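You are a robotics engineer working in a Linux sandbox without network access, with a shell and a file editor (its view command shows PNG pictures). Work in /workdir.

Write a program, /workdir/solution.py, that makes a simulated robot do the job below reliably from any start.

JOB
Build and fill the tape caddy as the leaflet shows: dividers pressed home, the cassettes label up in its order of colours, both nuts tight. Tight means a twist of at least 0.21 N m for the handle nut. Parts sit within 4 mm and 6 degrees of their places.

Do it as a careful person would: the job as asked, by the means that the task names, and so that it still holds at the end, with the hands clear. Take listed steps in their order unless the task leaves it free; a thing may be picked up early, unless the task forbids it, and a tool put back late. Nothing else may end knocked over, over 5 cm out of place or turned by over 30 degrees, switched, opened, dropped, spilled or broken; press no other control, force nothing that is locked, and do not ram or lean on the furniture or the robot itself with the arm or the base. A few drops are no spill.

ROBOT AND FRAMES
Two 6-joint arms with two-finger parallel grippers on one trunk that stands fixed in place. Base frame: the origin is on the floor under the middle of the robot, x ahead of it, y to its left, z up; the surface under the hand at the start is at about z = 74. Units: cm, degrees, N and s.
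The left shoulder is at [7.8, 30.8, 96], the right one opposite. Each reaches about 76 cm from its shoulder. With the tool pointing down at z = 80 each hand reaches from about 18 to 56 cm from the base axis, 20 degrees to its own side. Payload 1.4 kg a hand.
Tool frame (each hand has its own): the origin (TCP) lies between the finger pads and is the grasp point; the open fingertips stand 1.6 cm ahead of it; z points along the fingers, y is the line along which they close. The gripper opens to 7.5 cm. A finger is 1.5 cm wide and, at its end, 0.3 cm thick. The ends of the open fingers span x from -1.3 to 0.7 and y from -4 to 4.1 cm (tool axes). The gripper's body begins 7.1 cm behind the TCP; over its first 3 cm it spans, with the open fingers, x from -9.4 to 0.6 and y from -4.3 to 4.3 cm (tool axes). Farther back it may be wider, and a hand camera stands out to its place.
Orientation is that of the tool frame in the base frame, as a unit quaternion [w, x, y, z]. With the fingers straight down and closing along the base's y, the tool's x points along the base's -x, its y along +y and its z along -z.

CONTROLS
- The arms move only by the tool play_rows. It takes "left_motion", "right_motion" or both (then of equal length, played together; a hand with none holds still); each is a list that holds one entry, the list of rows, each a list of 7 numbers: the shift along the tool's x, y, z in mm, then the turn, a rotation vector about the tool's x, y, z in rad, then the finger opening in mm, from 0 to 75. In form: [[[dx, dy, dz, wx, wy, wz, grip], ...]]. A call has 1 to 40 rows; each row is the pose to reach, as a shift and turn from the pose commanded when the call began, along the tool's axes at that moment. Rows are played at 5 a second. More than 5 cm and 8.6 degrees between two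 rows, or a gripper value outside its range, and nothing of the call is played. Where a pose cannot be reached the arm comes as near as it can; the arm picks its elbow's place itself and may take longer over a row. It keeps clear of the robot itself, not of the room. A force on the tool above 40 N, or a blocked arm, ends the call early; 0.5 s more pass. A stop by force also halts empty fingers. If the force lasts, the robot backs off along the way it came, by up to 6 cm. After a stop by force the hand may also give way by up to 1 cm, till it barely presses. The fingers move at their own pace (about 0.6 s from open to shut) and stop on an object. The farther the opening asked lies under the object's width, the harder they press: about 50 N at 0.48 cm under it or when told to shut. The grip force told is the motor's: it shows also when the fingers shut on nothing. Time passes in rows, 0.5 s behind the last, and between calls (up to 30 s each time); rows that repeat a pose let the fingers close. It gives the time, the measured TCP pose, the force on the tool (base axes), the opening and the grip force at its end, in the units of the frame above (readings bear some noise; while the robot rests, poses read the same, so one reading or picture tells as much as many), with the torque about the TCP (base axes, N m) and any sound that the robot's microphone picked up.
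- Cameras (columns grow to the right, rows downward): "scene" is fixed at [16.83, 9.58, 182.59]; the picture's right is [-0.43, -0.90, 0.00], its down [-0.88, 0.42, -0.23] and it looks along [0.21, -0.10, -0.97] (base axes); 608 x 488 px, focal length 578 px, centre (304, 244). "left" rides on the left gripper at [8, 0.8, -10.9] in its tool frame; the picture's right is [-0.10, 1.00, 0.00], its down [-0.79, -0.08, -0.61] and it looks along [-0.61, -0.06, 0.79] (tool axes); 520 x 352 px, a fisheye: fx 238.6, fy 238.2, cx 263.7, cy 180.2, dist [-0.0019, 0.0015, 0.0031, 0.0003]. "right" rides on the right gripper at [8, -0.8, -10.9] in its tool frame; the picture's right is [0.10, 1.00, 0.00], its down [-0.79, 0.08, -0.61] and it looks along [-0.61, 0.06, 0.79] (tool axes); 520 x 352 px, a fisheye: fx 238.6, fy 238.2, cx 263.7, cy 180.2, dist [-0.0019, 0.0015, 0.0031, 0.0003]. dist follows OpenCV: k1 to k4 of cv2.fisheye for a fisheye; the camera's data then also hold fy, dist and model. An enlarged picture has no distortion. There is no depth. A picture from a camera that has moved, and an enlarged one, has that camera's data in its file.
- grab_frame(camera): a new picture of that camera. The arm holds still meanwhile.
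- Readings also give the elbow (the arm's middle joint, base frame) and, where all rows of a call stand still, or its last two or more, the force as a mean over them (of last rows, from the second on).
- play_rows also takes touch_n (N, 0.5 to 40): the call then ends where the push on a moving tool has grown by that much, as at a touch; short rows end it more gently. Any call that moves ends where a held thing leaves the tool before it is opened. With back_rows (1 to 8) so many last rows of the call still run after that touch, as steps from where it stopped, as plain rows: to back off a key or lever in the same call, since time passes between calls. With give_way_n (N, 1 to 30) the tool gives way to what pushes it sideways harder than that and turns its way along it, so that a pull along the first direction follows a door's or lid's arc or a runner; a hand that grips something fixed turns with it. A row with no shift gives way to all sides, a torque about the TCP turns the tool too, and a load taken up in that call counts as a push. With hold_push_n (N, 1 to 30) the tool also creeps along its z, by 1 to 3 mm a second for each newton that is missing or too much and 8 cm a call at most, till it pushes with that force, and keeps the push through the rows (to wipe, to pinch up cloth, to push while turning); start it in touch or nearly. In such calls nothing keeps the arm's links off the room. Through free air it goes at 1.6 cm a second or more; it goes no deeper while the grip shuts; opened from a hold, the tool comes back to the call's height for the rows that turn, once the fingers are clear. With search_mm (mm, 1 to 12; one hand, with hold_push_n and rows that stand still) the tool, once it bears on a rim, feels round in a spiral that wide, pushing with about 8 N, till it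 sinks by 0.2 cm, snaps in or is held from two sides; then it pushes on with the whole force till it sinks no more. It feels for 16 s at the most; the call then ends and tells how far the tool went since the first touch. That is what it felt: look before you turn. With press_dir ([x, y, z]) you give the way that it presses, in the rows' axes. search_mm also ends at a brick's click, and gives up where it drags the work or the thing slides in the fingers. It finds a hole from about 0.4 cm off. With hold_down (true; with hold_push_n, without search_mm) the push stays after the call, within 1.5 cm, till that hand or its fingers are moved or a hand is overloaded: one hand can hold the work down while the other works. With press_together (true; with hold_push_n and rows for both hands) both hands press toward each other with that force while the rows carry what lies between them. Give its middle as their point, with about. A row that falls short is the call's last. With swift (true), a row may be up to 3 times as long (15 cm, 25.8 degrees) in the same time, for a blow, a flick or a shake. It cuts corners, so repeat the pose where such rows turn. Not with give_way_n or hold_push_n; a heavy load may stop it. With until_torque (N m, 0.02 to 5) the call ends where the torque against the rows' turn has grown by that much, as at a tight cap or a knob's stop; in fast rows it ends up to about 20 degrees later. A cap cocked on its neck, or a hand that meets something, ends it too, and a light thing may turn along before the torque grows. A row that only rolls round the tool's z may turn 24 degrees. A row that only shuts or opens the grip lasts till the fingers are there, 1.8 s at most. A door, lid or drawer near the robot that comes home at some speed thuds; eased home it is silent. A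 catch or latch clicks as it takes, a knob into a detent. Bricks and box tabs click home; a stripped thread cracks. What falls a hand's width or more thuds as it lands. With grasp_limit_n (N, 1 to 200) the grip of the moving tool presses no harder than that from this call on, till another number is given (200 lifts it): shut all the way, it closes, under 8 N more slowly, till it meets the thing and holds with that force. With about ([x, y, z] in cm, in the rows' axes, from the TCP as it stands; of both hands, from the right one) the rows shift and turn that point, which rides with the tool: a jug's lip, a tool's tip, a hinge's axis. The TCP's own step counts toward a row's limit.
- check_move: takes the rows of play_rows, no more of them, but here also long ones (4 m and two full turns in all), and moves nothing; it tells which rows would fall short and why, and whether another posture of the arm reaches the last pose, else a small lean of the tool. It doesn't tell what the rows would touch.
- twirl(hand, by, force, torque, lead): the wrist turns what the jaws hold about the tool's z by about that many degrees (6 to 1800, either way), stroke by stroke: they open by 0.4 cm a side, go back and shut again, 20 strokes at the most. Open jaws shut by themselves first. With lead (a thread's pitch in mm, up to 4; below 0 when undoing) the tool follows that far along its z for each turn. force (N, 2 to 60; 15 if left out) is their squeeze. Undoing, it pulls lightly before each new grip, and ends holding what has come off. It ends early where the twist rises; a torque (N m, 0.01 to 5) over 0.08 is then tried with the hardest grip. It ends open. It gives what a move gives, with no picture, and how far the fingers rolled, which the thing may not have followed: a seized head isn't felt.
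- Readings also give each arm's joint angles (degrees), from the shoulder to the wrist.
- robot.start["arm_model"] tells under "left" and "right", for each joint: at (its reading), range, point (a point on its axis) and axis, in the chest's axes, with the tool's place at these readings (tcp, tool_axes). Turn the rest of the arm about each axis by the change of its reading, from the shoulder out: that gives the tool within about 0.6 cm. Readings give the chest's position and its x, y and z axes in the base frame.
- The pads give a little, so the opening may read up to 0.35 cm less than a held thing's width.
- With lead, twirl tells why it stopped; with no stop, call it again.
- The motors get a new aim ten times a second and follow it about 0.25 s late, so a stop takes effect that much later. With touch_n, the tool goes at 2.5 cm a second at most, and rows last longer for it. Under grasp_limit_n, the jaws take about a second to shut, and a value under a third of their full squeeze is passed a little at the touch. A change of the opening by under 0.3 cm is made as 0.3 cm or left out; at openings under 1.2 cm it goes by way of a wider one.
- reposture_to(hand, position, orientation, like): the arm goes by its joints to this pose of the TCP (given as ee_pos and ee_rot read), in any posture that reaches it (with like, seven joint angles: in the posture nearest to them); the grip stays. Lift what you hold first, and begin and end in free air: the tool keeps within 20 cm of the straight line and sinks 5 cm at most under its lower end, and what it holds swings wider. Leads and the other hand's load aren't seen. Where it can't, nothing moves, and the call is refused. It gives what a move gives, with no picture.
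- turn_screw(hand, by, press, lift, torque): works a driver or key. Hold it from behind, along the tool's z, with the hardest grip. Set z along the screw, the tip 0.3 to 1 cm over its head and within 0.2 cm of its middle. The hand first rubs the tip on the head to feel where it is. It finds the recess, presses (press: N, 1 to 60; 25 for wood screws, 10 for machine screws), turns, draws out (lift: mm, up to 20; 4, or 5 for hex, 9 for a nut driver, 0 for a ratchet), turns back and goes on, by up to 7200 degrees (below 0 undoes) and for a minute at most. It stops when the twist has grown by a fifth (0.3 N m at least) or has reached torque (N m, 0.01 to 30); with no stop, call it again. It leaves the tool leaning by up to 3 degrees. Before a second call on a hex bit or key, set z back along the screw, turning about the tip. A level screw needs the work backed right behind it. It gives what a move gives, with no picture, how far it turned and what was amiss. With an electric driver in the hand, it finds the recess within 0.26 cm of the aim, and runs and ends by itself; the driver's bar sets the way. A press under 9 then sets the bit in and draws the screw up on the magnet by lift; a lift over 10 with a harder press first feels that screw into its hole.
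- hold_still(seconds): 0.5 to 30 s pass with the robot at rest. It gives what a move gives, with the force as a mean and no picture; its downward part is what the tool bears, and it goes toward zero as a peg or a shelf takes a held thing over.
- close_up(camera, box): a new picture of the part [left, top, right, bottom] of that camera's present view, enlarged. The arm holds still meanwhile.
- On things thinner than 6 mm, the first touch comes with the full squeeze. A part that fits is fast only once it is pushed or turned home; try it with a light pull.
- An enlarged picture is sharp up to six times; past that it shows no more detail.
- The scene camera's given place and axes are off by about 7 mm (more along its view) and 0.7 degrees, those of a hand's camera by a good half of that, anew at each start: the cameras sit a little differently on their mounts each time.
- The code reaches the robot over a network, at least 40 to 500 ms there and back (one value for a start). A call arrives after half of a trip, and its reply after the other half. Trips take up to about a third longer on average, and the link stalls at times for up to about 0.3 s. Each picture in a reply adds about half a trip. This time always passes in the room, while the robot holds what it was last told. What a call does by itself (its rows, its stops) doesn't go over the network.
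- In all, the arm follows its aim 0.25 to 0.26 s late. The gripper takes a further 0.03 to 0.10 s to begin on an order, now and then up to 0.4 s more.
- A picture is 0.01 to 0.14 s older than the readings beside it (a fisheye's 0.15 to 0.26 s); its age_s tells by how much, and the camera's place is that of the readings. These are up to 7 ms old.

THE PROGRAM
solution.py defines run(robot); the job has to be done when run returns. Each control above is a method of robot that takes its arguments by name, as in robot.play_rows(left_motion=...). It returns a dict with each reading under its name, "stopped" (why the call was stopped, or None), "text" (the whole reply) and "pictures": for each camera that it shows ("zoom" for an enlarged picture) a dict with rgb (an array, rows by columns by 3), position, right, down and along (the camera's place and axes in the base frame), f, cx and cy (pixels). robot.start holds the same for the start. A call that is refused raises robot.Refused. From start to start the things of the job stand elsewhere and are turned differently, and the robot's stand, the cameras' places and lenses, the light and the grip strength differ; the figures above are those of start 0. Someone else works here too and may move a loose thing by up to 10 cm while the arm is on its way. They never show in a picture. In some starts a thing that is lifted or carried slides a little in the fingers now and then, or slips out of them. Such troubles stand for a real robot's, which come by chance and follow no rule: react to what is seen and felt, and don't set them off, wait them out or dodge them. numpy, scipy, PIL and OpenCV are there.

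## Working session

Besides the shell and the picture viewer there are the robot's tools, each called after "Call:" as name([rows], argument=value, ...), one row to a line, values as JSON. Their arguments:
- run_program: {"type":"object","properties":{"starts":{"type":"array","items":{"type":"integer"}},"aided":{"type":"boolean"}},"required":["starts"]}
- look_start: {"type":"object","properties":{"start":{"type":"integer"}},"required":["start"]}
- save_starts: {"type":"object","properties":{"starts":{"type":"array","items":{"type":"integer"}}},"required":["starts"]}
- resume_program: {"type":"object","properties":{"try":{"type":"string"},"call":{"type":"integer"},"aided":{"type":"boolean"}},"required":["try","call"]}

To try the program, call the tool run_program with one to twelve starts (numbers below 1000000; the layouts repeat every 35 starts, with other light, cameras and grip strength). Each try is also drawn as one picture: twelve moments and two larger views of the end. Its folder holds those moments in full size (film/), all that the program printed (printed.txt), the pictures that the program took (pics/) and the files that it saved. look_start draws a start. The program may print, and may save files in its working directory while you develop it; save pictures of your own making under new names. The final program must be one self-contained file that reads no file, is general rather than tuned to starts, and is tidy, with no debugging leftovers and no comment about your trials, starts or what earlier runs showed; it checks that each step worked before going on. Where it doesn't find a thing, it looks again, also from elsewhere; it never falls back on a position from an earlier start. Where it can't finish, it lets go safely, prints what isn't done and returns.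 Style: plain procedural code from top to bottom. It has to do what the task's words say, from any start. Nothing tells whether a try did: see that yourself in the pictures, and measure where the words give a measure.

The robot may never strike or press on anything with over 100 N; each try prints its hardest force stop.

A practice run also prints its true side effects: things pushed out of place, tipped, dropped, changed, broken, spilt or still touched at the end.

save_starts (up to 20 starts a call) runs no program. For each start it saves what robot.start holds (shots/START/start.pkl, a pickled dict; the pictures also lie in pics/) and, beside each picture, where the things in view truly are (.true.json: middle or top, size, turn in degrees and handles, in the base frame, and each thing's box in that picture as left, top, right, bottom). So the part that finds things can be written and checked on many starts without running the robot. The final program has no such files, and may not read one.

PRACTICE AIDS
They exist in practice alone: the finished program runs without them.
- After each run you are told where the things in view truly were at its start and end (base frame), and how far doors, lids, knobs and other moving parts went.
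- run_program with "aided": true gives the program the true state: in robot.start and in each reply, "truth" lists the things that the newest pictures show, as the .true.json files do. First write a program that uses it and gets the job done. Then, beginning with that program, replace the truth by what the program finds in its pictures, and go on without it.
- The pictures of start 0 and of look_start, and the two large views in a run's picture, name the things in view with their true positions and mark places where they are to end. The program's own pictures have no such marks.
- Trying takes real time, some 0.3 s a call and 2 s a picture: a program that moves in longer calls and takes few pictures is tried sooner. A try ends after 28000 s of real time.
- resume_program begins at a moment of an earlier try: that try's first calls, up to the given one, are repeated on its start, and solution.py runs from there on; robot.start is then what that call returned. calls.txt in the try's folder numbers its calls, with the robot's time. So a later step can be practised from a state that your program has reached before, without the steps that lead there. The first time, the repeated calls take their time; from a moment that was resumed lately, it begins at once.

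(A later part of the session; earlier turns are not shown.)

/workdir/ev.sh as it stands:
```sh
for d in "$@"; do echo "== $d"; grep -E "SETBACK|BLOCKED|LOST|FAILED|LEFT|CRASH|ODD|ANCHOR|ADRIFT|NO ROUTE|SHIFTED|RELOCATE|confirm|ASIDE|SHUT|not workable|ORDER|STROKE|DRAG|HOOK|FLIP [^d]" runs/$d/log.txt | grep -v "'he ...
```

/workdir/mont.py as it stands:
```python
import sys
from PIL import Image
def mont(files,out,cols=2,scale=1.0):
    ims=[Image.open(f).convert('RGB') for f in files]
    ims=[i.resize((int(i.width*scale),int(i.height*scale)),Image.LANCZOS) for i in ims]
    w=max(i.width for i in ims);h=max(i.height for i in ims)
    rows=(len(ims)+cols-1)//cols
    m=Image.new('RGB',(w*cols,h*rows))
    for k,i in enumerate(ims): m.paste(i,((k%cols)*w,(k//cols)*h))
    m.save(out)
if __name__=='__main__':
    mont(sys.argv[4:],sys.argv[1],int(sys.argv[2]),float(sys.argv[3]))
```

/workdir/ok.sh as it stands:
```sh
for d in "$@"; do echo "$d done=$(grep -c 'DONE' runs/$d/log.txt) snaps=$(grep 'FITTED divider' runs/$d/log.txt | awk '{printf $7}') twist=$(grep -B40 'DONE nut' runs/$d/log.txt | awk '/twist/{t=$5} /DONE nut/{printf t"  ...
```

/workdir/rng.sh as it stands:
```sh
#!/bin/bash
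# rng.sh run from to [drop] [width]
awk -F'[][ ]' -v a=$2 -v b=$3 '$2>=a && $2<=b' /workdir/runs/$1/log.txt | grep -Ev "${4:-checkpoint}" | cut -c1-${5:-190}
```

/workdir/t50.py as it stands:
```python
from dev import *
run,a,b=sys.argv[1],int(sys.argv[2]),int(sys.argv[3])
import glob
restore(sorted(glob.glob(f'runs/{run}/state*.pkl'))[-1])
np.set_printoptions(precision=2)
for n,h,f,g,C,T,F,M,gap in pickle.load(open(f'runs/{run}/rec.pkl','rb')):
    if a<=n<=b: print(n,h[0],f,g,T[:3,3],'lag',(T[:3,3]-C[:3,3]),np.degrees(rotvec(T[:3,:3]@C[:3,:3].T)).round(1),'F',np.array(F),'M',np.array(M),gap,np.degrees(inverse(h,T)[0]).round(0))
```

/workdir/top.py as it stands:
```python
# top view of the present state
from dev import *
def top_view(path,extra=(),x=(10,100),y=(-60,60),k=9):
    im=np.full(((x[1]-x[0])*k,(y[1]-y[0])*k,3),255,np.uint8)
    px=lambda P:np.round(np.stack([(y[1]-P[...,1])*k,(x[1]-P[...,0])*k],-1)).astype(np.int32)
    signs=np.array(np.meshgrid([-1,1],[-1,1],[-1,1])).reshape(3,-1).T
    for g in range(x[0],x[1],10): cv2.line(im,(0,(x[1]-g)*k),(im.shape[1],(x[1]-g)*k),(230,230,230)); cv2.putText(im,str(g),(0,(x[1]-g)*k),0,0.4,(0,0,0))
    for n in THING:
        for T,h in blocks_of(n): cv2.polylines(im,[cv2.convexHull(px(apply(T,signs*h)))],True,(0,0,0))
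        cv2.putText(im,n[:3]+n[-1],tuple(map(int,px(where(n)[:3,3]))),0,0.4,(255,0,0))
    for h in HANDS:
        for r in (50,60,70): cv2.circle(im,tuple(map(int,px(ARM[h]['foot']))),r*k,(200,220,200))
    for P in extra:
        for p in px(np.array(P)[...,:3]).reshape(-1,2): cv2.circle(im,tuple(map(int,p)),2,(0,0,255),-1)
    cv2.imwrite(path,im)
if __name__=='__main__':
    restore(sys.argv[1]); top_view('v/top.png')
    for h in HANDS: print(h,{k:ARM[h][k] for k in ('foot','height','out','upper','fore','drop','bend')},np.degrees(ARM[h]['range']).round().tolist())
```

Call:
run_program(starts=[32,33,34,20,23,26,45,55,58,60,64,1020])

```text
start 32: the program ran to its end; ended at 2679 s after 1626 calls; force stops 0; side effects: none; picture: runs/052_start32/film.png
truly, at the start (base frame, cm): caddy base middle [46.3, 7.1, 81.7], turned -93.0 degrees; caddy upright middle [53.5, -18.1, 79.2], turned 98.0 degrees; caddy upright middle [53.0, -46.8, 79.2], turned -117.0 degrees; caddy handle middle [34.2, 1.2, 74.8], turned 97.0 degrees; head cleaner bottle middle [58.4, -31.5, 77.7], turned -102.0 degrees; green cassette middle [41.1, 36.7, 78.0], turned -74.0 degrees; red cassette middle [38.4, 46.2, 78.0], turned -74.0 degrees; blue cassette middle [42.9, 30.4, 78.0], turned -74.0 degrees; yellow cassette middle [40.2, 39.9, 78.0], turned -74.0 degrees; purple cassette middle [37.4, 49.4, 78.0], turned -74.0 degrees; orange cassette middle [42.0, 33.5, 78.0], turned -74.0 degrees; black cassette middle [39.3, 43.1, 78.0], turned -74.0 degrees; tape divider middle [65.0, -31.6, 74.7], turned 27.0 degrees; tape divider middle [50.0, -39.7, 74.7], turned -127.0 degrees; tape divider middle [63.7, -6.0, 74.7], turned 44.0 degrees; tape divider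 middle [66.3, -16.2, 74.7], turned 134.0 degrees
truly, at the end (base frame, cm): caddy base middle [46.3, 4.2, 81.7], turned -88.0 degrees; caddy upright middle [45.8, 18.7, 81.2], turned 92.0 degrees; caddy upright middle [46.7, -5.4, 81.2], turned -88.0 degrees; caddy handle middle [46.2, 6.7, 87.3], turned 92.0 degrees; head cleaner bottle middle [46.7, -9.4, 78.4], turned 76.0 degrees; green cassette middle [45.8, 16.6, 79.4], turned -88.0 degrees; red cassette middle [45.9, 13.3, 79.4], turned -88.0 degrees; blue cassette middle [46.0, 10.0, 79.4], turned -88.0 degrees; yellow cassette middle [46.2, 6.6, 79.4], turned -88.0 degrees; purple cassette middle [46.4, 3.4, 79.4], turned -88.0 degrees; orange cassette middle [46.5, -0.1, 79.4], turned -88.0 degrees; black cassette middle [46.7, -3.5, 79.4], turned -88.0 degrees; handle nut middle [46.7, -5.4, 88.8], turned -72.0 degrees; handle nut middle [45.7, 18.7, 88.8], turned -19.0 degrees; tape holder middle [40.2, 39.9, 75.2], turned -74.0 degrees

start 33: the program ran to its end; ended at 2674 s after 1731 calls; force stops 0; side effects: none; picture: runs/052_start33/film.png
truly, at the start (base frame, cm): caddy base middle [48.6, 7.0, 81.7], turned -88.0 degrees; caddy upright middle [52.1, -13.7, 79.2], turned 87.0 degrees; caddy upright middle [67.0, -2.6, 79.2], turned -169.0 degrees; caddy handle middle [35.9, 7.4, 74.8], turned -81.0 degrees; head cleaner bottle middle [35.7, -35.2, 77.7], turned -65.0 degrees; green cassette middle [36.7, 36.5, 78.0], turned -90.0 degrees; red cassette middle [36.8, 46.4, 78.0], turned -90.0 degrees; blue cassette middle [36.7, 29.9, 78.0], turned -90.0 degrees; yellow cassette middle [36.8, 39.8, 78.0], turned -90.0 degrees; purple cassette middle [36.8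, 49.7, 78.0], turned -90.0 degrees; orange cassette middle [36.7, 33.2, 78.0], turned -90.0 degrees; black cassette middle [36.8, 43.1, 78.0], turned -90.0 degrees; tape divider middle [41.1, -22.2, 74.7], turned 57.0 degrees; tape divider middle [58.8, 6.0, 74.7], turned -178.0 degrees; tape divider middle [58.4, -30.7, 74.7], turned 156.0 degrees; tape divider middle [60.9, 20.6, 74.7], turned -81.0 degrees
truly, at the end (base frame, cm): caddy base middle [48.6, 7.1, 81.7], turned -88.0 degrees; caddy upright middle [49.0, -2.5, 81.2], turned 92.0 degrees; caddy upright middle [48.2, 21.5, 81.2], turned -88.0 degrees; caddy handle middle [48.5, 9.5, 87.3], turned 92.0 degrees; head cleaner bottle middle [49.1, -6.5, 78.4], turned -29.0 degrees; green cassette middle [48.2, 19.5, 79.4], turned -88.0 degrees; red cassette middle [48.3, 16.1, 79.4], turned -88.0 degrees; blue cassette middle [48.6, 12.8, 79.4], turned -88.0 degrees; yellow cassette middle [48.5, 9.4, 79.4], turned -88.0 degrees; purple cassette middle [48.7, 6.2, 79.4], turned -88.0 degrees; orange cassette middle [48.8, 2.8, 79.4], turned -88.0 degrees; black cassette middle [48.9, -0.6, 79.4], turned -88.0 degrees; tape divider middle [48.9, 1.1, 77.9], turned -88.0 degrees; handle nut middle [49.0, -2.6, 88.8], turned -126.0 degrees; handle nut middle [48.1, 21.5, 88.8], turned 88.0 degrees; tape holder middle [36.7, 39.8, 75.2], turned -90.0 degrees

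start 34: the program ran to its end; ended at 1266 s after 721 calls; force stops 0; side effects: none; picture: runs/052_start34/film.png
truly, at the start (base frame, cm): caddy base middle [68.8, -1.6, 81.7], turned 87.0 degrees; caddy upright middle [59.0, -44.9, 79.2], turned 82.0 degrees; caddy upright middle [42.3, -36.1, 79.2], turned 109.0 degrees; caddy handle middle [61.7, -29.2, 74.8], turned -158.0 degrees; head cleaner bottle middle [50.8, -11.9, 77.7], turned 104.0 degrees; green cassette middle [46.1, 21.5, 78.0], turned -109.0 degrees; red cassette middle [49.3, 30.9, 78.0], turned -109.0 degrees; blue cassette middle [44.0, 15.2, 78.0], turned -109.0 degrees; yellow cassette middle [47.2, 24.6, 78.0], turned -109.0 degrees; purple cassette middle [50.4, 34.0, 78.0], turned -109.0 degrees; orange cassette middle [45.1, 18.4, 78.0], turned -109.0 degrees; black cassette middle [48.2, 27.7, 78.0], turned -109.0 degrees; tape divider middle [41.7, 4.5, 74.7], turned -126.0 degrees; tape divider middle [41.1, -59.9, 74.7], turned -98.0 degrees; tape divider middle [59.7, -60.3, 74.7], turned -22.0 degrees; tape divider middle [48.2, -18.0, 74.7], turned -82.0 degrees
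truly, at the end (base frame, cm): caddy base middle [62.3, -22.3, 81.7], turned 87.0 degrees; caddy upright middle [59.0, -44.9, 79.2], turned 82.0 degrees; caddy upright middle [42.3, -36.1, 79.2], turned 109.0 degrees; caddy handle middle [63.8, -40.8, 74.8], turned 176.0 degrees; head cleaner bottle middle [35.9, -3.1, 77.7], turned -34.0 degrees; green cassette middle [46.1, 21.5, 78.0], turned -109.0 degrees; red cassette middle [49.3, 30.9, 78.0], turned -109.0 degrees; blue cassette middle [44.0, 15.2, 78.0], turned -109.0 degrees; yellow cassette middle [47.2, 24.6, 78.0], turned -109.0 degrees; purple cassette middle [50.4, 34.0, 78.0], turned -109.0 degrees; orange cassette middle [45.1, 18.4, 78.0], turned -109.0 degrees; black cassette middle [48.2, 27.7, 78.0], turned -109.0 degrees; tape divider middle [62.6, -16.3, 77.9], turned 87.0 degrees; tape divider middle [61.8, -33.0, 77.9], turned 87.0 degrees; tape divider middle [62.4, -19.7, 77.9], turned -93.0 degrees; tape divider middle [62.3, -23.0, 77.9], turned -93.0 degrees
CRASH

start 20: the program ran to its end; ended at 2649 s after 1883 calls; force stops 0; side effects: none; picture: runs/052_start20/film.png
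truly, at the start (base frame, cm): caddy base middle [60.6, -2.9, 81.7], turned 81.0 degrees; caddy upright middle [49.1, -39.9, 79.2], turned -157.0 degrees; caddy upright middle [54.4, -50.5, 79.2], turned 83.0 degrees; caddy handle middle [42.6, -3.8, 74.8], turned -106.0 degrees; head cleaner bottle middle [74.8, -23.5, 77.7], turned -143.0 degrees; green cassette middle [42.2, 22.3, 78.0], turned -91.0 degrees; red cassette middle [42.4, 32.2, 78.0], turned -91.0 degrees; blue cassette middle [42.1, 15.7, 78.0], turned -91.0 degrees; yellow cassette middle [42.3, 25.6, 78.0], turned -91.0 degrees; purple cassette middle [42.5, 35.5, 78.0], turned -91.0 degrees; orange cassette middle [42.2, 19.0, 78.0], turned -91.0 degrees; black cassette middle [42.4, 28.9, 78.0], turned -91.0 degrees; tape divider middle [45.1, -27.7, 74.7], turned 120.0 degrees; tape divider middle [42.0, -57.6, 74.7], turned -11.0 degrees; tape divider middle [38.3, -35.9, 74.7], turned -87.0 degrees; tape divider middle [59.3, -40.6, 74.7], turned 3.0 degrees
truly, at the end (base frame, cm): caddy base middle [55.3, -4.5, 81.7], turned 90.0 degrees; caddy upright middle [55.3, 5.1, 81.2], turned -91.0 degrees; caddy upright middle [55.2, -18.9, 81.2], turned 90.0 degrees; caddy handle middle [55.2, -7.0, 87.3], turned -90.0 degrees; head cleaner bottle middle [55.4, 9.1, 78.4], turned -120.0 degrees; green cassette middle [55.3, -16.9, 79.4], turned -90.0 degrees; red cassette middle [55.3, -13.7, 79.4], turned -90.0 degrees; blue cassette middle [55.4, -10.2, 79.4], turned -90.0 degrees; yellow cassette middle [55.3, -7.0, 79.4], turned -90.0 degrees; purple cassette middle [55.3, -3.6, 79.4], turned -90.0 degrees; orange cassette middle [55.3, -0.3, 79.4], turned -90.0 degrees; black cassette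 middle [55.3, 3.1, 79.4], turned -90.0 degrees; handle nut middle [55.3, 5.1, 88.8], turned -151.0 degrees; handle nut middle [55.2, -19.0, 88.8], turned 178.0 degrees; tape holder middle [42.3, 25.6, 75.2], turned -91.0 degrees

start 23: the program ran to its end; ended at 3070 s after 2002 calls; force stops 0; side effects: none; picture: runs/052_start23/film.png
truly, at the start (base frame, cm): caddy base middle [55.0, 4.0, 81.7], turned -90.0 degrees; caddy upright middle [38.2, -24.8, 79.2], turned 29.0 degrees; caddy upright middle [47.8, -42.5, 79.2], turned 139.0 degrees; caddy handle middle [42.7, 7.9, 74.8], turned -99.0 degrees; head cleaner bottle middle [66.5, -25.8, 77.7], turned 45.0 degrees; green cassette middle [46.3, 32.6, 78.0], turned -92.0 degrees; red cassette middle [46.6, 42.5, 78.0], turned -92.0 degrees; blue cassette middle [46.1, 26.0, 78.0], turned -92.0 degrees; yellow cassette middle [46.4, 35.9, 78.0], turned -92.0 degrees; purple cassette middle [46.8, 45.8, 78.0], turned -92.0 degrees; orange cassette middle [46.2, 29.3, 78.0], turned -92.0 degrees; black cassette middle [46.5, 39.2, 78.0], turned -92.0 degrees; tape divider middle [40.6, -17.6, 74.7], turned 109.0 degrees; tape divider middle [66.1, -12.6, 74.7], turned -4.0 degrees; tape divider middle [58.3, -18.7, 74.7], turned 44.0 degrees; tape divider middle [56.3, -40.0, 74.7], turned 60.0 degrees
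truly, at the end (base frame, cm): caddy base middle [54.9, 5.0, 81.7], turned -91.0 degrees; caddy upright middle [55.4, 19.5, 81.2], turned 89.0 degrees; caddy upright middle [54.6, -4.6, 81.2], turned 88.0 degrees; caddy handle middle [55.1, 7.5, 87.3], turned -91.0 degrees; head cleaner bottle middle [54.6, -8.7, 78.4], turned 170.0 degrees; green cassette middle [55.3, 17.5, 79.4], turned -91.0 degrees; red cassette middle [55.0, 14.1, 79.4], turned -92.0 degrees; blue cassette middle [55.0, 10.7, 79.4], turned -92.0 degrees; yellow cassette middle [55.0, 7.4, 79.4], turned -92.0 degrees; purple cassette middle [54.9, 4.2, 79.4], turned -91.0 degrees; orange cassette middle [54.7, 0.7, 79.4], turned -91.0 degrees; black cassette middle [54.8, -2.7, 79.4], turned -92.0 degrees; tape divider middle [54.9, 5.7, 77.9], turned -91.0 degrees; tape divider middle [54.8, -1.0, 77.9], turned -91.0 degrees; tape divider middle [54.8, 2.4, 77.9], turned -91.0 degrees; handle nut middle [54.7, -4.6, 88.8], turned 70.0 degrees

start 26: the program ran to its end; ended at 2297 s after 1343 calls; force stops 0; side effects: tc orange on the floor; picture: runs/052_start26/film.png
truly, at the start (base frame, cm): caddy base middle [50.0, -6.0, 81.7], turned -90.0 degrees; caddy upright middle [47.5, -56.9, 79.2], turned -95.0 degrees; caddy upright middle [68.2, -40.6, 79.2], turned -35.0 degrees; caddy handle middle [37.8, -6.1, 74.8], turned -89.0 degrees; head cleaner bottle middle [33.4, -29.6, 77.7], turned -133.0 degrees; green cassette middle [41.6, 23.6, 78.0], turned -97.0 degrees; red cassette middle [42.7, 33.4, 78.0], turned -97.0 degrees; blue cassette middle [40.8, 17.1, 78.0], turned -97.0 degrees; yellow cassette middle [41.9, 26.9, 78.0], turned -97.0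 degrees; purple cassette middle [43.1, 36.7, 78.0], turned -97.0 degrees; orange cassette middle [41.2, 20.3, 78.0], turned -97.0 degrees; black cassette middle [42.3, 30.2, 78.0], turned -97.0 degrees; tape divider middle [60.6, -0.6, 74.7], turned -51.0 degrees; tape divider middle [35.3, -43.2, 74.7], turned -117.0 degrees; tape divider middle [48.3, -38.6, 74.7], turned -60.0 degrees; tape divider middle [41.1, -28.8, 74.7], turned -159.0 degrees
truly, at the end (base frame, cm): caddy base middle [49.9, -6.0, 81.7], turned -90.0 degrees; caddy upright middle [49.9, -15.6, 81.2], turned -90.0 degrees; caddy upright middle [49.9, 8.5, 81.2], turned -90.0 degrees; caddy handle middle [37.8, -6.1, 74.8], turned -89.0 degrees; head cleaner bottle middle [33.4, -29.6, 77.7], turned -133.0 degrees; green cassette middle [50.0, 6.6, 79.4], turned -89.0 degrees; red cassette middle [49.8, 3.1, 79.4], turned -90.0 degrees; blue cassette middle [50.0, -0.3, 79.4], turned -90.0 degrees; yellow cassette middle [49.9, -3.6, 79.4], turned -90.0 degrees; purple cassette middle [49.9, -6.9, 79.4], turned -89.0 degrees; orange cassette middle [49.5, 36.6, 0.8], turned 127.0 degrees; black cassette middle [42.3, 30.2, 78.0], turned -97.0 degrees; tape divider middle [49.9, 1.4, 77.9], turned 90.0 degrees; tape divider middle [49.9, -8.6, 77.9], turned -89.0 degrees; tape divider middle [49.9, -1.9, 77.9], turned -90.0 degrees; tape divider middle [49.9, 4.8, 77.9], turned 90.0 degrees
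LEFT ['orange']

start 45: the program ran to its end; ended at 3303 s after 1840 calls; force stops 0; side effects: none; picture: runs/052_start45/film.png
truly, at the start (base frame, cm): caddy base middle [54.7, 4.9, 81.7], turned -75.0 degrees; caddy upright middle [45.2, -38.8, 79.2], turned 152.0 degrees; caddy upright middle [29.5, -46.9, 79.2], turned 18.0 degrees; caddy handle middle [32.5, 5.1, 74.8], turned 116.0 degrees; head cleaner bottle middle [48.0, -28.0, 77.7], turned 167.0 degrees; green cassette middle [34.6, 28.3, 78.0], turned -93.0 degrees; red cassette middle [35.2, 38.2, 78.0], turned -93.0 degrees; blue cassette middle [34.2, 21.7, 78.0], turned -93.0 degrees; yellow cassette middle [34.8, 31.6, 78.0], turned -93.0 degrees; purple cassette middle [35.4, 41.4, 78.0], turned -93.0 degrees; orange cassette middle [34.4, 25.0, 78.0], turned -93.0 degrees; black cassette middle [35.0, 34.9, 78.0], turned -93.0 degrees; tape divider middle [45.8, -48.5, 74.7], turned 54.0 degrees; tape divider middle [50.2, -21.0, 74.7], turned 120.0 degrees; tape divider middle [26.4, -18.3, 74.7], turned -9.0 degrees; tape divider middle [40.8, -19.9, 74.7], turned -147.0 degrees
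truly, at the end (base frame, cm): caddy base middle [54.6, 4.9, 81.7], turned -76.0 degrees; caddy upright middle [51.1, 18.9, 81.2], turned 104.0 degrees; caddy upright middle [56.9, -4.5, 81.2], turned 105.0 degrees; caddy handle middle [54.0, 7.1, 87.3], turned 104.0 degrees; head cleaner bottle middle [58.0, -8.3, 78.4], turned 179.0 degrees; green cassette middle [51.6, 16.8, 79.4], turned -76.0 degrees; red cassette middle [52.4, 13.7, 79.4], turned -76.0 degrees; blue cassette middle [53.1, 10.4, 79.4], turned -76.0 degrees; yellow cassette middle [54.0, 7.2, 79.4], turned -76.0 degrees; purple cassette middle [54.9, 4.0, 79.4], turned -76.0 degrees; orange cassette middle [55.5, 0.7, 79.4], turned -76.0 degrees; black cassette middle [56.5, -2.5, 79.4], turned 105.0 degrees; tape divider middle [56.1, -0.9, 77.9], turned 104.0 degrees; tape divider middle [53.6, 8.8, 77.9], turned -76.0 degrees; tape divider middle [52.8, 12.1, 77.9], turned 104.0 degrees; tape divider middle [55.2, 2.3, 77.9], turned 105.0 degrees

start 55: the program ran to its end; ended at 3160 s after 1942 calls; force stops 0; side effects: none; picture: runs/052_start55/film.png
truly, at the start (base frame, cm): caddy base middle [60.6, -2.9, 81.7], turned 81.0 degrees; caddy upright middle [49.1, -39.9, 79.2], turned -157.0 degrees; caddy upright middle [54.4, -50.5, 79.2], turned 83.0 degrees; caddy handle middle [42.6, -3.8, 74.8], turned -106.0 degrees; head cleaner bottle middle [74.8, -23.5, 77.7], turned -143.0 degrees; green cassette middle [42.2, 22.3, 78.0], turned -91.0 degrees; red cassette middle [42.4, 32.2, 78.0], turned -91.0 degrees; blue cassette middle [42.1, 15.7, 78.0], turned -91.0 degrees; yellow cassette middle [42.3, 25.6, 78.0], turned -91.0 degrees; purple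 cassette middle [42.5, 35.5, 78.0], turned -91.0 degrees; orange cassette middle [42.2, 19.0, 78.0], turned -91.0 degrees; black cassette middle [42.4, 28.9, 78.0], turned -91.0 degrees; tape divider middle [45.1, -27.7, 74.7], turned 120.0 degrees; tape divider middle [42.0, -57.6, 74.7], turned -11.0 degrees; tape divider middle [38.3, -35.9, 74.7], turned -87.0 degrees; tape divider middle [59.3, -40.6, 74.7], turned 3.0 degrees
truly, at the end (base frame, cm): caddy base middle [56.1, -4.3, 81.7], turned 95.0 degrees; caddy upright middle [55.3, 5.3, 81.2], turned -85.0 degrees; caddy upright middle [57.3, -18.7, 81.2], turned 94.0 degrees; caddy handle middle [56.2, -6.6, 87.3], turned -85.0 degrees; head cleaner bottle middle [79.7, -19.2, 75.5], turned -47.0 degrees; green cassette middle [57.3, -16.8, 79.4], turned -86.0 degrees; red cassette middle [56.8, -13.3, 79.4], turned 95.0 degrees; blue cassette middle [56.6, -10.0, 79.4], turned -85.0 degrees; yellow cassette middle [56.4, -6.7, 79.4], turned -85.0 degrees; purple cassette middle [56.1, -3.5, 79.4], turned -85.0 degrees; orange cassette middle [55.7, -0.1, 79.4], turned -85.0 degrees; black cassette middle [55.4, 3.4, 79.4], turned -84.0 degrees; tape divider middle [57.0, -15.0, 77.9], turned 95.0 degrees; handle nut middle [55.3, 5.3, 88.8], turned 166.0 degrees; handle nut middle [57.3, -18.7, 88.8], turned 126.0 degrees; tape holder middle [42.3, 25.6, 75.2], turned -91.0 degrees
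LEFT ['bottle']

start 58: the program ran to its end; ended at 2934 s after 1864 calls; force stops 0; side effects: none; picture: runs/052_start58/film.png
truly, at the start (base frame, cm): caddy base middle [55.0, 4.0, 81.7], turned -90.0 degrees; caddy upright middle [38.2, -24.8, 79.2], turned 29.0 degrees; caddy upright middle [47.8, -42.5, 79.2], turned 139.0 degrees; caddy handle middle [42.7, 7.9, 74.8], turned -99.0 degrees; head cleaner bottle middle [66.5, -25.8, 77.7], turned 45.0 degrees; green cassette middle [46.3, 32.6, 78.0], turned -92.0 degrees; red cassette middle [46.6, 42.5, 78.0], turned -92.0 degrees; blue cassette middle [46.1, 26.0, 78.0], turned -92.0 degrees; yellow cassette middle [46.4, 35.9, 78.0], turned -92.0 degrees; purple cassette middle [46.8, 45.8, 78.0], turned -92.0 degrees; orange cassette middle [46.2, 29.3, 78.0], turned -92.0 degrees; black cassette middle [46.5, 39.2, 78.0], turned -92.0 degrees; tape divider middle [40.6, -17.6, 74.7], turned 109.0 degrees; tape divider middle [66.1, -12.6, 74.7], turned -4.0 degrees; tape divider middle [58.3, -18.7, 74.7], turned 44.0 degrees; tape divider middle [56.3, -40.0, 74.7], turned 60.0 degrees
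truly, at the end (base frame, cm): caddy base middle [54.5, 3.9, 81.7], turned -92.0 degrees; caddy upright middle [54.9, 18.2, 81.2], turned 88.0 degrees; caddy upright middle [54.2, -5.8, 81.2], turned 89.0 degrees; caddy handle middle [54.5, 6.3, 87.3], turned -91.0 degrees; head cleaner bottle middle [54.1, -9.7, 78.4], turned 79.0 degrees; green cassette middle [54.9, 16.3, 79.4], turned -91.0 degrees; red cassette middle [54.7, 12.9, 79.4], turned -91.0 degrees; blue cassette middle [54.7, 9.6, 79.4], turned -92.0 degrees; yellow cassette middle [54.5, 6.3, 79.4], turned -91.0 degrees; purple cassette middle [54.5, 3.0, 79.4], turned -91.0 degrees; orange cassette middle [54.4, -0.3, 79.4], turned -92.0 degrees; black cassette middle [54.2, -3.8, 79.4], turned -92.0 degrees; tape divider middle [54.3, -2.1, 77.9], turned 88.0 degrees; handle nut middle [54.2, -5.8, 88.8], turned 28.0 degrees; handle nut middle [54.8, 18.3, 88.8], turned 28.0 degrees; tape holder middle [46.4, 35.9, 75.2], turned -92.0 degrees

start 60: the program ran to its end; ended at 2678 s after 1961 calls; force stops 0; side effects: none; picture: runs/052_start60/film.png
truly, at the start (base frame, cm): caddy base middle [64.0, 2.5, 81.7], turned -92.0 degrees; caddy upright middle [53.3, -18.3, 79.2], turned 77.0 degrees; caddy upright middle [40.4, -22.6, 79.2], turned 35.0 degrees; caddy handle middle [41.5, 6.7, 74.8], turned 97.0 degrees; head cleaner bottle middle [59.4, -38.1, 77.7], turned -5.0 degrees; green cassette middle [49.8, 36.0, 78.0], turned -97.0 degrees; red cassette middle [51.0, 45.9, 78.0], turned -97.0 degrees; blue cassette middle [49.1, 29.5, 78.0], turned -97.0 degrees; yellow cassette middle [50.2, 39.3, 78.0], turned -97.0 degrees; purple cassette middle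 [51.4, 49.1, 78.0], turned -97.0 degrees; orange cassette middle [49.5, 32.8, 78.0], turned -97.0 degrees; black cassette middle [50.6, 42.6, 78.0], turned -97.0 degrees; tape divider middle [67.1, -21.2, 74.7], turned 89.0 degrees; tape divider middle [43.3, -47.6, 74.7], turned 52.0 degrees; tape divider middle [53.1, -28.6, 74.7], turned -58.0 degrees; tape divider middle [50.1, -36.7, 74.7], turned 69.0 degrees
truly, at the end (base frame, cm): caddy base middle [57.2, -2.9, 81.7], turned -95.0 degrees; caddy upright middle [56.5, -12.6, 81.2], turned 85.0 degrees; caddy upright middle [58.3, 11.4, 81.2], turned 86.0 degrees; caddy handle middle [57.4, -0.4, 87.3], turned 85.0 degrees; head cleaner bottle middle [59.4, -38.1, 77.7], turned -5.0 degrees; green cassette middle [58.3, 9.4, 79.4], turned -94.0 degrees; red cassette middle [58.0, 6.0, 79.4], turned -94.0 degrees; blue cassette middle [57.6, 2.9, 79.4], turned -94.0 degrees; yellow cassette middle [57.4, -0.6, 79.4], turned -94.0 degrees; purple cassette middle [57.2, -4.0, 79.4], turned -94.0 degrees; orange cassette middle [56.9, -7.2, 79.4], turned -95.0 degrees; black cassette middle [56.7, -10.6, 79.4], turned -95.0 degrees; tape divider middle [57.8, 4.5, 77.9], turned 86.0 degrees; tape divider middle [58.1, 7.8, 77.9], turned -94.0 degrees; handle nut middle [76.2, 8.7, 74.7], turned -158.0 degrees; handle nut middle [56.5, -12.5, 88.8], turned 139.0 degrees
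LEFT ['nut 2']

start 64: the program ran to its end; ended at 2574 s after 1894 calls; force stops 0; side effects: none; picture: runs/052_start64/film.png
truly, at the start (base frame, cm): caddy base middle [52.0, -6.4, 81.7], turned -82.0 degrees; caddy upright middle [38.0, -52.5, 79.2], turned -48.0 degrees; caddy upright middle [53.4, -54.6, 79.2], turned -7.0 degrees; caddy handle middle [39.7, -2.4, 74.8], turned 91.0 degrees; head cleaner bottle middle [33.3, -20.8, 77.7], turned -26.0 degrees; green cassette middle [39.2, 22.4, 78.0], turned -100.0 degrees; red cassette middle [41.0, 32.1, 78.0], turned -100.0 degrees; blue cassette middle [38.1, 15.9, 78.0], turned -100.0 degrees; yellow cassette middle [39.8, 25.6, 78.0], turned -100.0 degrees; purple cassette middle [41.6, 35.4, 78.0], turned -100.0 degrees; orange cassette middle [38.7, 19.2, 78.0], turned -100.0 degrees; black cassette middle [40.4, 28.9, 78.0], turned -100.0 degrees; tape divider middle [67.2, -39.7, 74.7], turned 27.0 degrees; tape divider middle [44.7, -30.7, 74.7], turned -85.0 degrees; tape divider middle [39.0, -43.2, 74.7], turned 155.0 degrees; tape divider middle [51.3, -41.7, 74.7], turned -41.0 degrees
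truly, at the end (base frame, cm): caddy base middle [51.8, -6.4, 81.7], turned -82.0 degrees; caddy upright middle [49.8, 7.9, 81.2], turned -82.0 degrees; caddy upright middle [53.2, -15.9, 81.2], turned 98.0 degrees; caddy handle middle [51.5, -4.0, 87.3], turned -82.0 degrees; head cleaner bottle middle [53.6, -19.8, 78.4], turned -28.0 degrees; green cassette middle [50.2, 5.9, 79.4], turned -82.0 degrees; red cassette middle [50.5, 2.5, 79.4], turned -82.0 degrees; blue cassette middle [51.1, -0.6, 79.4], turned -82.0 degrees; yellow cassette middle [51.5, -3.9, 79.4], turned -81.0 degrees; purple cassette middle [51.9, -7.4, 79.4], turned -82.0 degrees; orange cassette middle [52.6, -10.6, 79.4], turned -81.0 degrees; black cassette middle [53.0, -13.9, 79.4], turned -82.0 degrees; tape divider middle [52.7, -12.3, 77.9], turned -81.0 degrees; tape divider middle [50.8, 1.0, 77.9], turned -82.0 degrees; tape divider middle [51.7, -5.7, 77.9], turned -82.0 degrees; tape divider middle [52.2, -9.0, 77.9], turned 99.0 degrees

start 1020: the program ran to its end; ended at 3795 s after 2002 calls; force stops 0; side effects: none; picture: runs/052_start1020/film.png
truly, at the start (base frame, cm): caddy base middle [54.4, -0.7, 81.7], turned -89.0 degrees; caddy upright middle [37.8, -25.8, 79.2], turned 113.0 degrees; caddy upright middle [50.3, -39.9, 79.2], turned -125.0 degrees; caddy handle middle [43.3, 0.3, 74.8], turned -88.0 degrees; head cleaner bottle middle [65.6, 5.9, 77.7], turned 110.0 degrees; green cassette middle [50.1, 26.3, 78.0], turned -91.0 degrees; red cassette middle [50.2, 36.2, 78.0], turned -91.0 degrees; blue cassette middle [50.0, 19.7, 78.0], turned -91.0 degrees; yellow cassette middle [50.1, 29.6, 78.0], turned -91.0 degrees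; purple cassette middle [50.2, 39.5, 78.0], turned -91.0 degrees; orange cassette middle [50.0, 23.0, 78.0], turned -91.0 degrees; black cassette middle [50.1, 32.9, 78.0], turned -91.0 degrees; tape divider middle [36.8, -11.6, 74.7], turned 22.0 degrees; tape divider middle [40.5, -42.5, 74.7], turned -117.0 degrees; tape divider middle [67.3, -22.8, 74.7], turned 84.0 degrees; tape divider middle [66.4, -31.6, 74.7], turned -121.0 degrees
truly, at the end (base frame, cm): caddy base middle [54.3, -0.7, 81.7], turned -89.0 degrees; caddy upright middle [53.9, 13.7, 81.2], turned -88.0 degrees; caddy upright middle [54.5, -10.4, 81.2], turned -89.0 degrees; caddy handle middle [54.1, 1.8, 87.3], turned -89.0 degrees; head cleaner bottle middle [54.5, -14.4, 78.4], turned 63.0 degrees; green cassette middle [53.9, 11.7, 79.4], turned -88.0 degrees; red cassette middle [54.1, 8.4, 79.4], turned -89.0 degrees; blue cassette middle [54.0, 5.0, 79.4], turned -89.0 degrees; yellow cassette middle [54.2, 1.7, 79.4], turned -89.0 degrees; purple cassette middle [54.3, -1.8, 79.4], turned -89.0 degrees; orange cassette middle [54.4, -5.0, 79.4], turned -89.0 degrees; black cassette middle [54.5, -8.5, 79.4], turned -89.0 degrees; tape divider middle [54.4, -6.7, 77.9], turned 92.0 degrees; tape divider middle [54.2, 0.0, 77.9], turned 91.0 degrees; tape divider middle [54.3, -3.3, 77.9], turned -89.0 degrees; handle nut middle [53.9, 13.7, 88.8], turned -31.0 degrees
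```

```bash
cd /workdir; cp -r src old/src_ctx17b; ./ok.sh $(ls runs | grep ^052); ./ev.sh 052_start34 | cut -c1-130 | grep -v RELOCATE; tail -22 runs/052_start34/log.txt | cut -c1-160
```

```text
052_start1020 done=19 snaps=111111 twist=0.641 0.379  
052_start20 done=19 snaps=111111 twist=0.384 0.4  
052_start23 done=19 snaps=111111 twist=0.366 0.416  
052_start26 done=13 snaps=111111 twist= LEFT ['orange']
052_start32 done=19 snaps=111111 twist=0.4 0.437  
052_start33 done=19 snaps=111111 twist=0.363 0.382  
052_start34 done=5 snaps=11111 twist= CRASH
052_start45 done=19 snaps=111111 twist=0.379 0.412  
052_start55 done=18 snaps=111111 twist=0.375 0.501  LEFT ['bottle']
052_start58 done=19 snaps=111111 twist=0.408 0.39  
052_start60 done=17 snaps=111111 twist=0.383  LEFT ['nut 2']
052_start64 done=19 snaps=111111 twist=0.377 0.453  
== 052_start34
[53 98s 16] ORDER ok missing []
[53 98s 22] ASIDE PLAN nut 2 [('left', 2.9, [37.5, -9.0, 74.8])]
[80 148s 28] DRAG 9.62 4.5 -3 ('left', array([[-0.57,  0.05,  0.82, 68.62],
[97 178s 42] DRAG 9.62 4.5 3 ('left', array([[-0.57, -0.09,  0.82, 64.59],
[113 212s 57] ASIDE PLAN bottle [('right', 3.0, [37.5, -1.5, 77.7])]
[140 270s 63] DRAG -14.4 4.5 3 ('right', array([[ -0.56,  -0.2 ,   0.8 ,  65.35],
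[155 296s 77] ASIDE PLAN nut 1 [('left', 2.9, [37.5, 46.5, 74.8])]
[181 350s 82] DRAG -14.4 4.5 3 ('right', array([[ -0.57,  -0.05,   0.82,  60.61],
[196 375s 97] ASIDE PLAN divider 2 [('right', 6.0, [39.0, -28.5, 74.7])]
[223 425s 100] DRAG 9.62 0 -3 ('left', array([[-0.71,  0.09,  0.7 , 58.69],
[240 453s 114] DRAG 9.62 0 -3 ('right', array([[-0.5 ,  0.1 ,  0.86, 58.52],
[262 513s 135] DRAG 9.62 0 -3 ('left', array([[-0.5 ,  0.08,  0.86, 57.71],
[277 547s 149] DRAG 9.62 0 -3 ('left', array([[-0.57,  0.1 ,  0.81, 57.92],
[522 933s 181] BLOCKED divider 4 1.17
[708 1205s 200] SHIFTED base
[708 1205s 200] LOST handle
[708 1205s 200] SETBACK pick
[710 1205s 200] SHIFTED base
[721 1266s 240] CRASH Traceback (most recent call last):
[718 1248s 230] RELOCATE base right [0.34 0.34 0.34 0.33 0.33 0.32 0.25 0.24 0.23 0.22 0.22 0.21]
[721 1266s 240] RELOCATE base right [0.39 0.39 0.38 0.27 0.25 0.24 0.24 0.23 0.18 0.18 0.17 0.17]
[721 1266s 240] CRASH Traceback (most recent call last):
  File "solution.py", line 3187, in run
    if ROOM['order']: rest_of_job()
                      ~~~~~~~~~~~^^
  File "solution.py", line 3175, in rest_of_job
    left=do_step(todo,seats)
  File "solution.py", line 3064, in do_step
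    if install(name, x, failures > 0):
       ~~~~~~~^^^^^^^^^^^^^^^^^^^^^^^
  File "solution.py", line 3014, in install
    refresh()
    ~~~~~~~^^
  File "solution.py", line 2914, in refresh
    relocate(name)
    ~~~~~~~~^^^^^^
  File "solution.py", line 2118, in relocate
    raise LookupError("the %s is nowhere to be seen" % name)
LookupError: the base is nowhere to be seen

[721 1266s 240] checkpoint crash
```

```bash
cd /workdir; ./rng.sh 052_start34 690 721 "guesses|holes" 170 | head -70; ls runs/052_start34/*.pkl | tr '\n' ' '; python top.py runs/052_start34/state0053.pkl >/dev/null
```

```text
[690 1174s 195] sink -0.146 [-0.1  0.3  0.5] [-0.57  0.19  2.87 -0.11  0.14 -0.03]
[691 1175s 195] sink -0.0752 [-3.2 -1.3  3.3] [-0.31  0.07  0.6   0.05  0.2  -0.13]
[692 1177s 195] sink 0.175 [-5.8 -0.2  6.7] [ 0.5   1.83  0.25  0.63 -0.12 -0.46]
[693 1180s 195] push 8 0.0339 [-7.6 -0.3 15.1] None
[694 1182s 195] play_rows ODD {'heard': 'snap'}
[694 1182s 195] push 12 0.202 [-3.9  1.8 19.1] snap
[704 1197s 195] FITTED divider 6 1 [ 0.04  0.08 -0.06  0.05 -0.01 -0.01]
[704 1197s 195] DONE divider 6
[704 1197s 195] checkpoint 
[705 1197s 195] track scene base share 0.936 47 surprise 0.286 [ 0.01 -0.01 -0.    0.01  0.    0.  ] 
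[705 1197s 195] track scene rack share 0.704 27 surprise 0.401 [ 0.02 -0.02  0.    0.01 -0.   -0.12] 
[705 1197s 195] track scene bottle share 1 21 surprise 0.0612 [ 0.02 -0.   -0.03  0.01 -0.04  0.  ] 
[705 1197s 195] track scene nut 2 share 1 22 surprise 0.213 [ 0.03 -0.06 -0.14 -0.02  0.02  0.  ] 
[705 1197s 199] COST 7.22
[705 1197s 199] PLAN divider 3 0 [('right', 6.0, [45.0, -48.0, 75.9]), ('right', 1.4, [45.0, -48.0, 77.0]), ('right', 1.4, [57.0, -11.7, 77.9])]
[707 1205s 199] track scene base share 0.237 114 surprise 0.231 [-0.   -0.01  0.    0.01  0.01  0.06] 
[707 1205s 199] track scene rack share 0.741 27 surprise 0.205 [ 0.02 -0.01  0.   -0.   -0.01 -0.05] 
[707 1205s 199] track scene handle share 0.127 55 surprise 0.0131 [-0.01 -0.   -0.    0.   -0.    0.  ] 
[707 1205s 199] track scene bottle share 1 24 surprise 3.7e+03 [-1.38 -1.19 -0.01 -0.01  0.01 -0.19] WIDE
[707 1205s 199] track scene upright 1 share 0.971 35 surprise 0.217 [ 0.   -0.02 -0.02  0.01  0.01  0.02] 
[707 1205s 199] track scene upright 2 share 0.969 32 surprise 0.102 [-0.   -0.02 -0.01 -0.01  0.   -0.09] 
[707 1205s 199] track scene divider 3 share 0.933 15 surprise 0.84 [-0.03  0.05 -0.07 -0.1  -0.03 -0.04] 
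[707 1205s 199] track scene nut 2 share 1 22 surprise 0.165 [ 0.02 -0.07 -0.14  0.   -0.01  0.  ] 
[708 1205s 200] track scene base share 0.142 176 surprise 0.184 [ 0.01 -0.   -0.    0.    0.01  0.01] 
[708 1205s 200] SHIFTED base
[708 1205s 200] LOST handle
[708 1205s 200] SETBACK pick
[709 1205s 200] track scene base share 0.219 114 surprise 0.681 [ 0.02 -0.02 -0.    0.02  0.01  0.07] 
[709 1205s 200] track scene rack share 0.815 27 surprise 0.0406 [ 0.01 -0.   -0.   -0.01  0.01  0.01] 
[709 1205s 200] track scene bottle share 1 24 surprise 0.0585 [ 0.01  0.   -0.02  0.02 -0.03  0.29] 
[709 1205s 200] track scene upright 1 share 0.971 35 surprise 0.0657 [-0.01 -0.   -0.01  0.    0.    0.06] 
[709 1205s 200] track scene upright 2 share 0.969 32 surprise 0.0534 [-0.01 -0.01 -0.01 -0.02 -0.   -0.02] 
[709 1205s 200] track scene divider 3 share 0.933 15 surprise 0.163 [-0.01  0.02 -0.01 -0.05 -0.03 -0.03] 
[709 1205s 200] track scene nut 2 share 1 22 surprise 0.164 [ 0.02 -0.07 -0.14 -0.01 -0.01  0.  ] 
[710 1205s 200] track scene base share 0.193 176 surprise 1.21 [ 0.03 -0.02 -0.    0.04  0.04  0.09] 
[710 1205s 200] SHIFTED base
[711 1205s 211] RELOCATE base scene [0.44 0.44 0.44 0.43 0.43 0.37 0.36 0.36 0.36 0.36 0.35 0.32]
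[715 1231s 221] RELOCATE base scene [0.43 0.43 0.42 0.42 0.42 0.42 0.35 0.35 0.35 0.35 0.34 0.32]
[718 1248s 230] RELOCATE base right [0.34 0.34 0.34 0.33 0.33 0.32 0.25 0.24 0.23 0.22 0.22 0.21]
[721 1266s 240] RELOCATE base right [0.39 0.39 0.38 0.27 0.25 0.24 0.24 0.23 0.18 0.18 0.17 0.17]
[721 1266s 240] CRASH Traceback (most recent call last):
[721 1266s 240] checkpoint crash
runs/052_start34/rec.pkl runs/052_start34/state0053.pkl runs/052_start34/state0373.pkl runs/052_start34/state0445.pkl runs/052_start34/state0555.pkl runs/052_start34/state0628.pkl runs/052_start34/state0704.pkl runs/052_start34/state0721.pkl 
```

View /workdir/runs/052_start34/film.png

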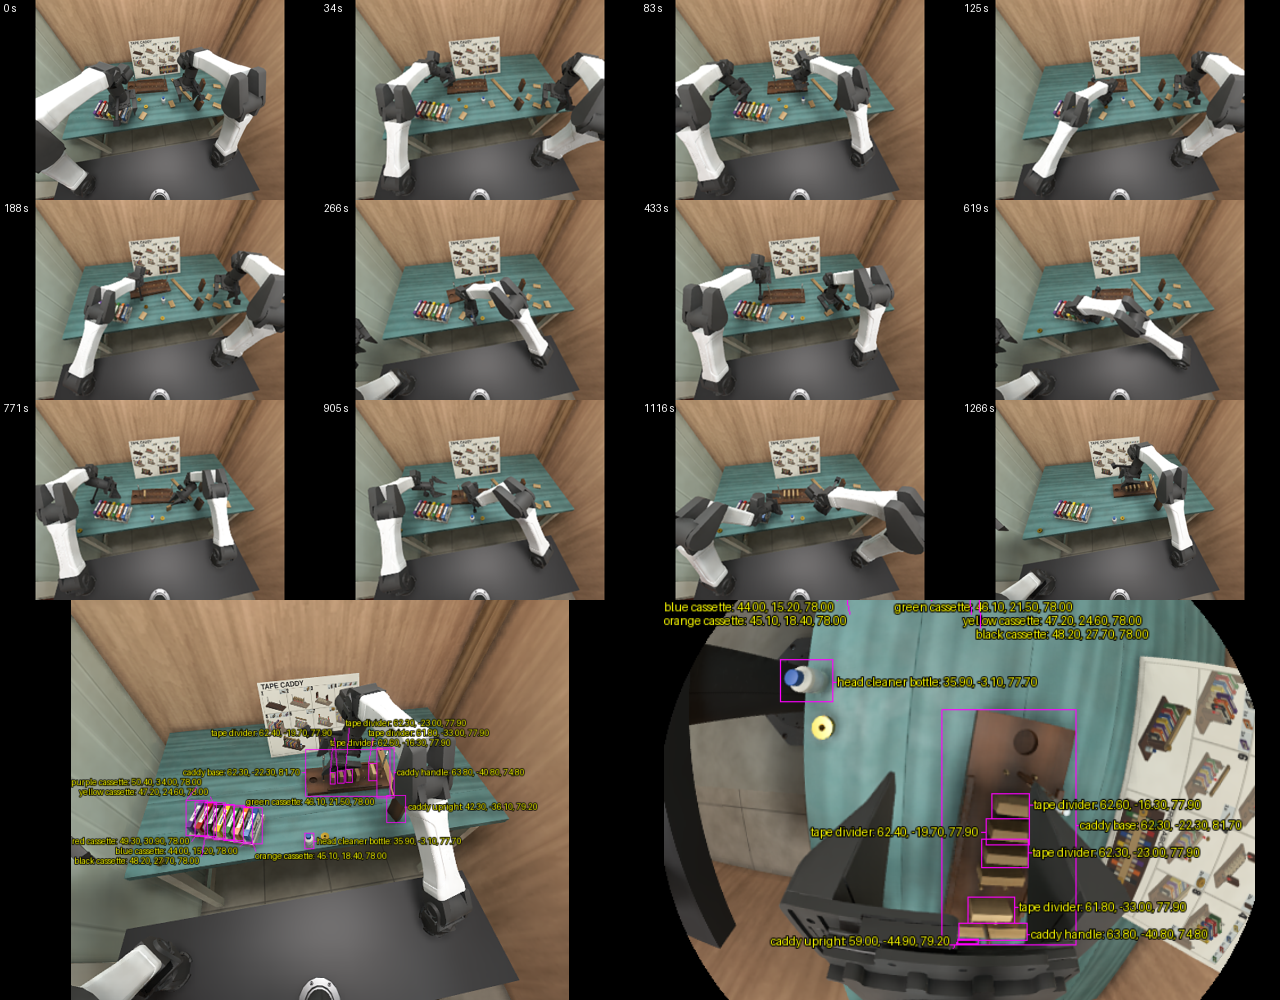

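```bash
cd /workdir && python t50.py 052_start34 694 707; grep -E "^ *70[3-7]" runs/052_start34/calls.txt | cut -c1-300; python mont.py v/m.jpg 2 1 runs/052_start34/o0704.jpg runs/052_start34/o0705.jpg runs/052_start34/o0707.jpg runs/052_start34/o0708.jpg; ls v/m.jpg
```

```text
694 r push bear_down [ 54.38 -14.79  78.82] lag [3.57 1.21 4.01] [  3.9 -11.2  -1.3] F [-3.9  1.8 19.1] M [-0.08  0.1  -0.01] 1.3 [ 25.  42. 119. -38. 118.  19.]
695 r relax bear_down [ 54.68 -14.76  79.33] lag [0.3  0.04 0.51] [ 0.2 -1.3 -0.4] F [-8.3 -1.4  8.9] M [0.1  0.22 0.08] 1.3 [ 25.  41. 119. -39. 118.  19.]
696 r relax bear_down [ 54.69 -14.78  79.39] lag [ 0.01 -0.01  0.06] [-0.1  0.  -0.1] F [-5.6 -2.   6.8] M [0.14 0.22 0.08] 1.3 [ 25.  41. 119. -39. 118.  19.]
697 r relax bear_down [ 54.7  -14.76  79.42] lag [0.01 0.03 0.03] [-0.  -0.1  0. ] F [-5.1 -1.1  5.6] M [0.11 0.25 0.14] 1.3 [ 25.  41. 119. -39. 118.  19.]
698 r relax bear_down [ 54.7  -14.8   79.43] lag [-0.   -0.03  0.01] [ 0.1 -0.  -0.1] F [-4.1 -0.2  4.6] M [0.03 0.27 0.06] 1.3 [ 25.  41. 119. -39. 118.  19.]
699 r relax let_go [ 54.71 -14.8   79.43] lag [0.01 0.01 0.  ] [ 0. -0.  0.] F [-2.7 -0.4  4.6] M [0.02 0.15 0.04] 1.3 [ 25.  41. 119. -39. 118.  19.]
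700 r relax let_go [ 54.71 -14.8   79.43] lag [-0.    0.01  0.  ] [ 0. -0.  0.] F [-3.4  0.7  3.4] M [0.06 0.1  0.01] 1.3 [ 25.  41. 119. -39. 118.  19.]
701 r relax let_go [ 54.71 -14.8   79.43] lag [-0.    0.01  0.  ] [ 0. -0.  0.] F [-2.81  0.7   3.56] M [0.02 0.07 0.04] 1.3 [ 25.  41. 119. -39. 118.  19.]
702 r relax let_go [ 54.71 -14.8   79.43] lag [-0.    0.01  0.  ] [ 0. -0.  0.] F [-2.48  0.51  3.36] M [0.05 0.   0.04] 1.3 [ 25.  41. 119. -39. 118.  19.]
703 r set_grip let_go [ 54.67 -14.87  79.4 ] lag [-0.04 -0.06 -0.03] [-0.1  0.  -0.1] F [-0.17  0.41  0.64] M [-0.04  0.   -0.03] 2.81 [ 25.  41. 119. -39. 118.  19.]
704 r rise let_go [ 54.71 -15.18  89.38] lag [-0.02 -0.18 -0.26] [ 0.2 -0.2 -0. ] F [ 0.1  0.4 -1.3] M [ 0.01 -0.05  0.02] 2.81 [ 24.  25. 116. -20. 118.  19.]
706 r go reach [ 58.54 -60.41  88.7 ] lag [-0.14 -0.05  0.04] [-0.2  0.  -0.2] F [ 0.1 -0.3  0.7] M [ 0.01  0.02 -0.01] 7.36 [-31.  45.  76.   7.  85.  -5.]
703 1194.5 s play_rows
704 1197.4 s play_rows
705 1197.6 s close_up
706 1205.1 s play_rows
707 1205.3 s close_up
v/m.jpgTraceback (most recent call last):
  File "/workdir/mont.py", line 12, in <module>
    mont(sys.argv[4:],sys.argv[1],int(sys.argv[2]),float(sys.argv[3]))
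    ~~~~^^^^^^^^^^^^^^^^^^^^^^^^^^^^^^^^^^^^^^^^^^^^^^^^^^^^^^^^^^^^^^
  File "/workdir/mont.py", line 4, in mont
    ims=[Image.open(f).convert('RGB') for f in files]
         ~~~~~~~~~~^^^
    fp = builtins.open(filename, "rb")
FileNotFoundError: [Errno 2] No such file or directory: 'runs/052_start34/o0704.jpg'
```

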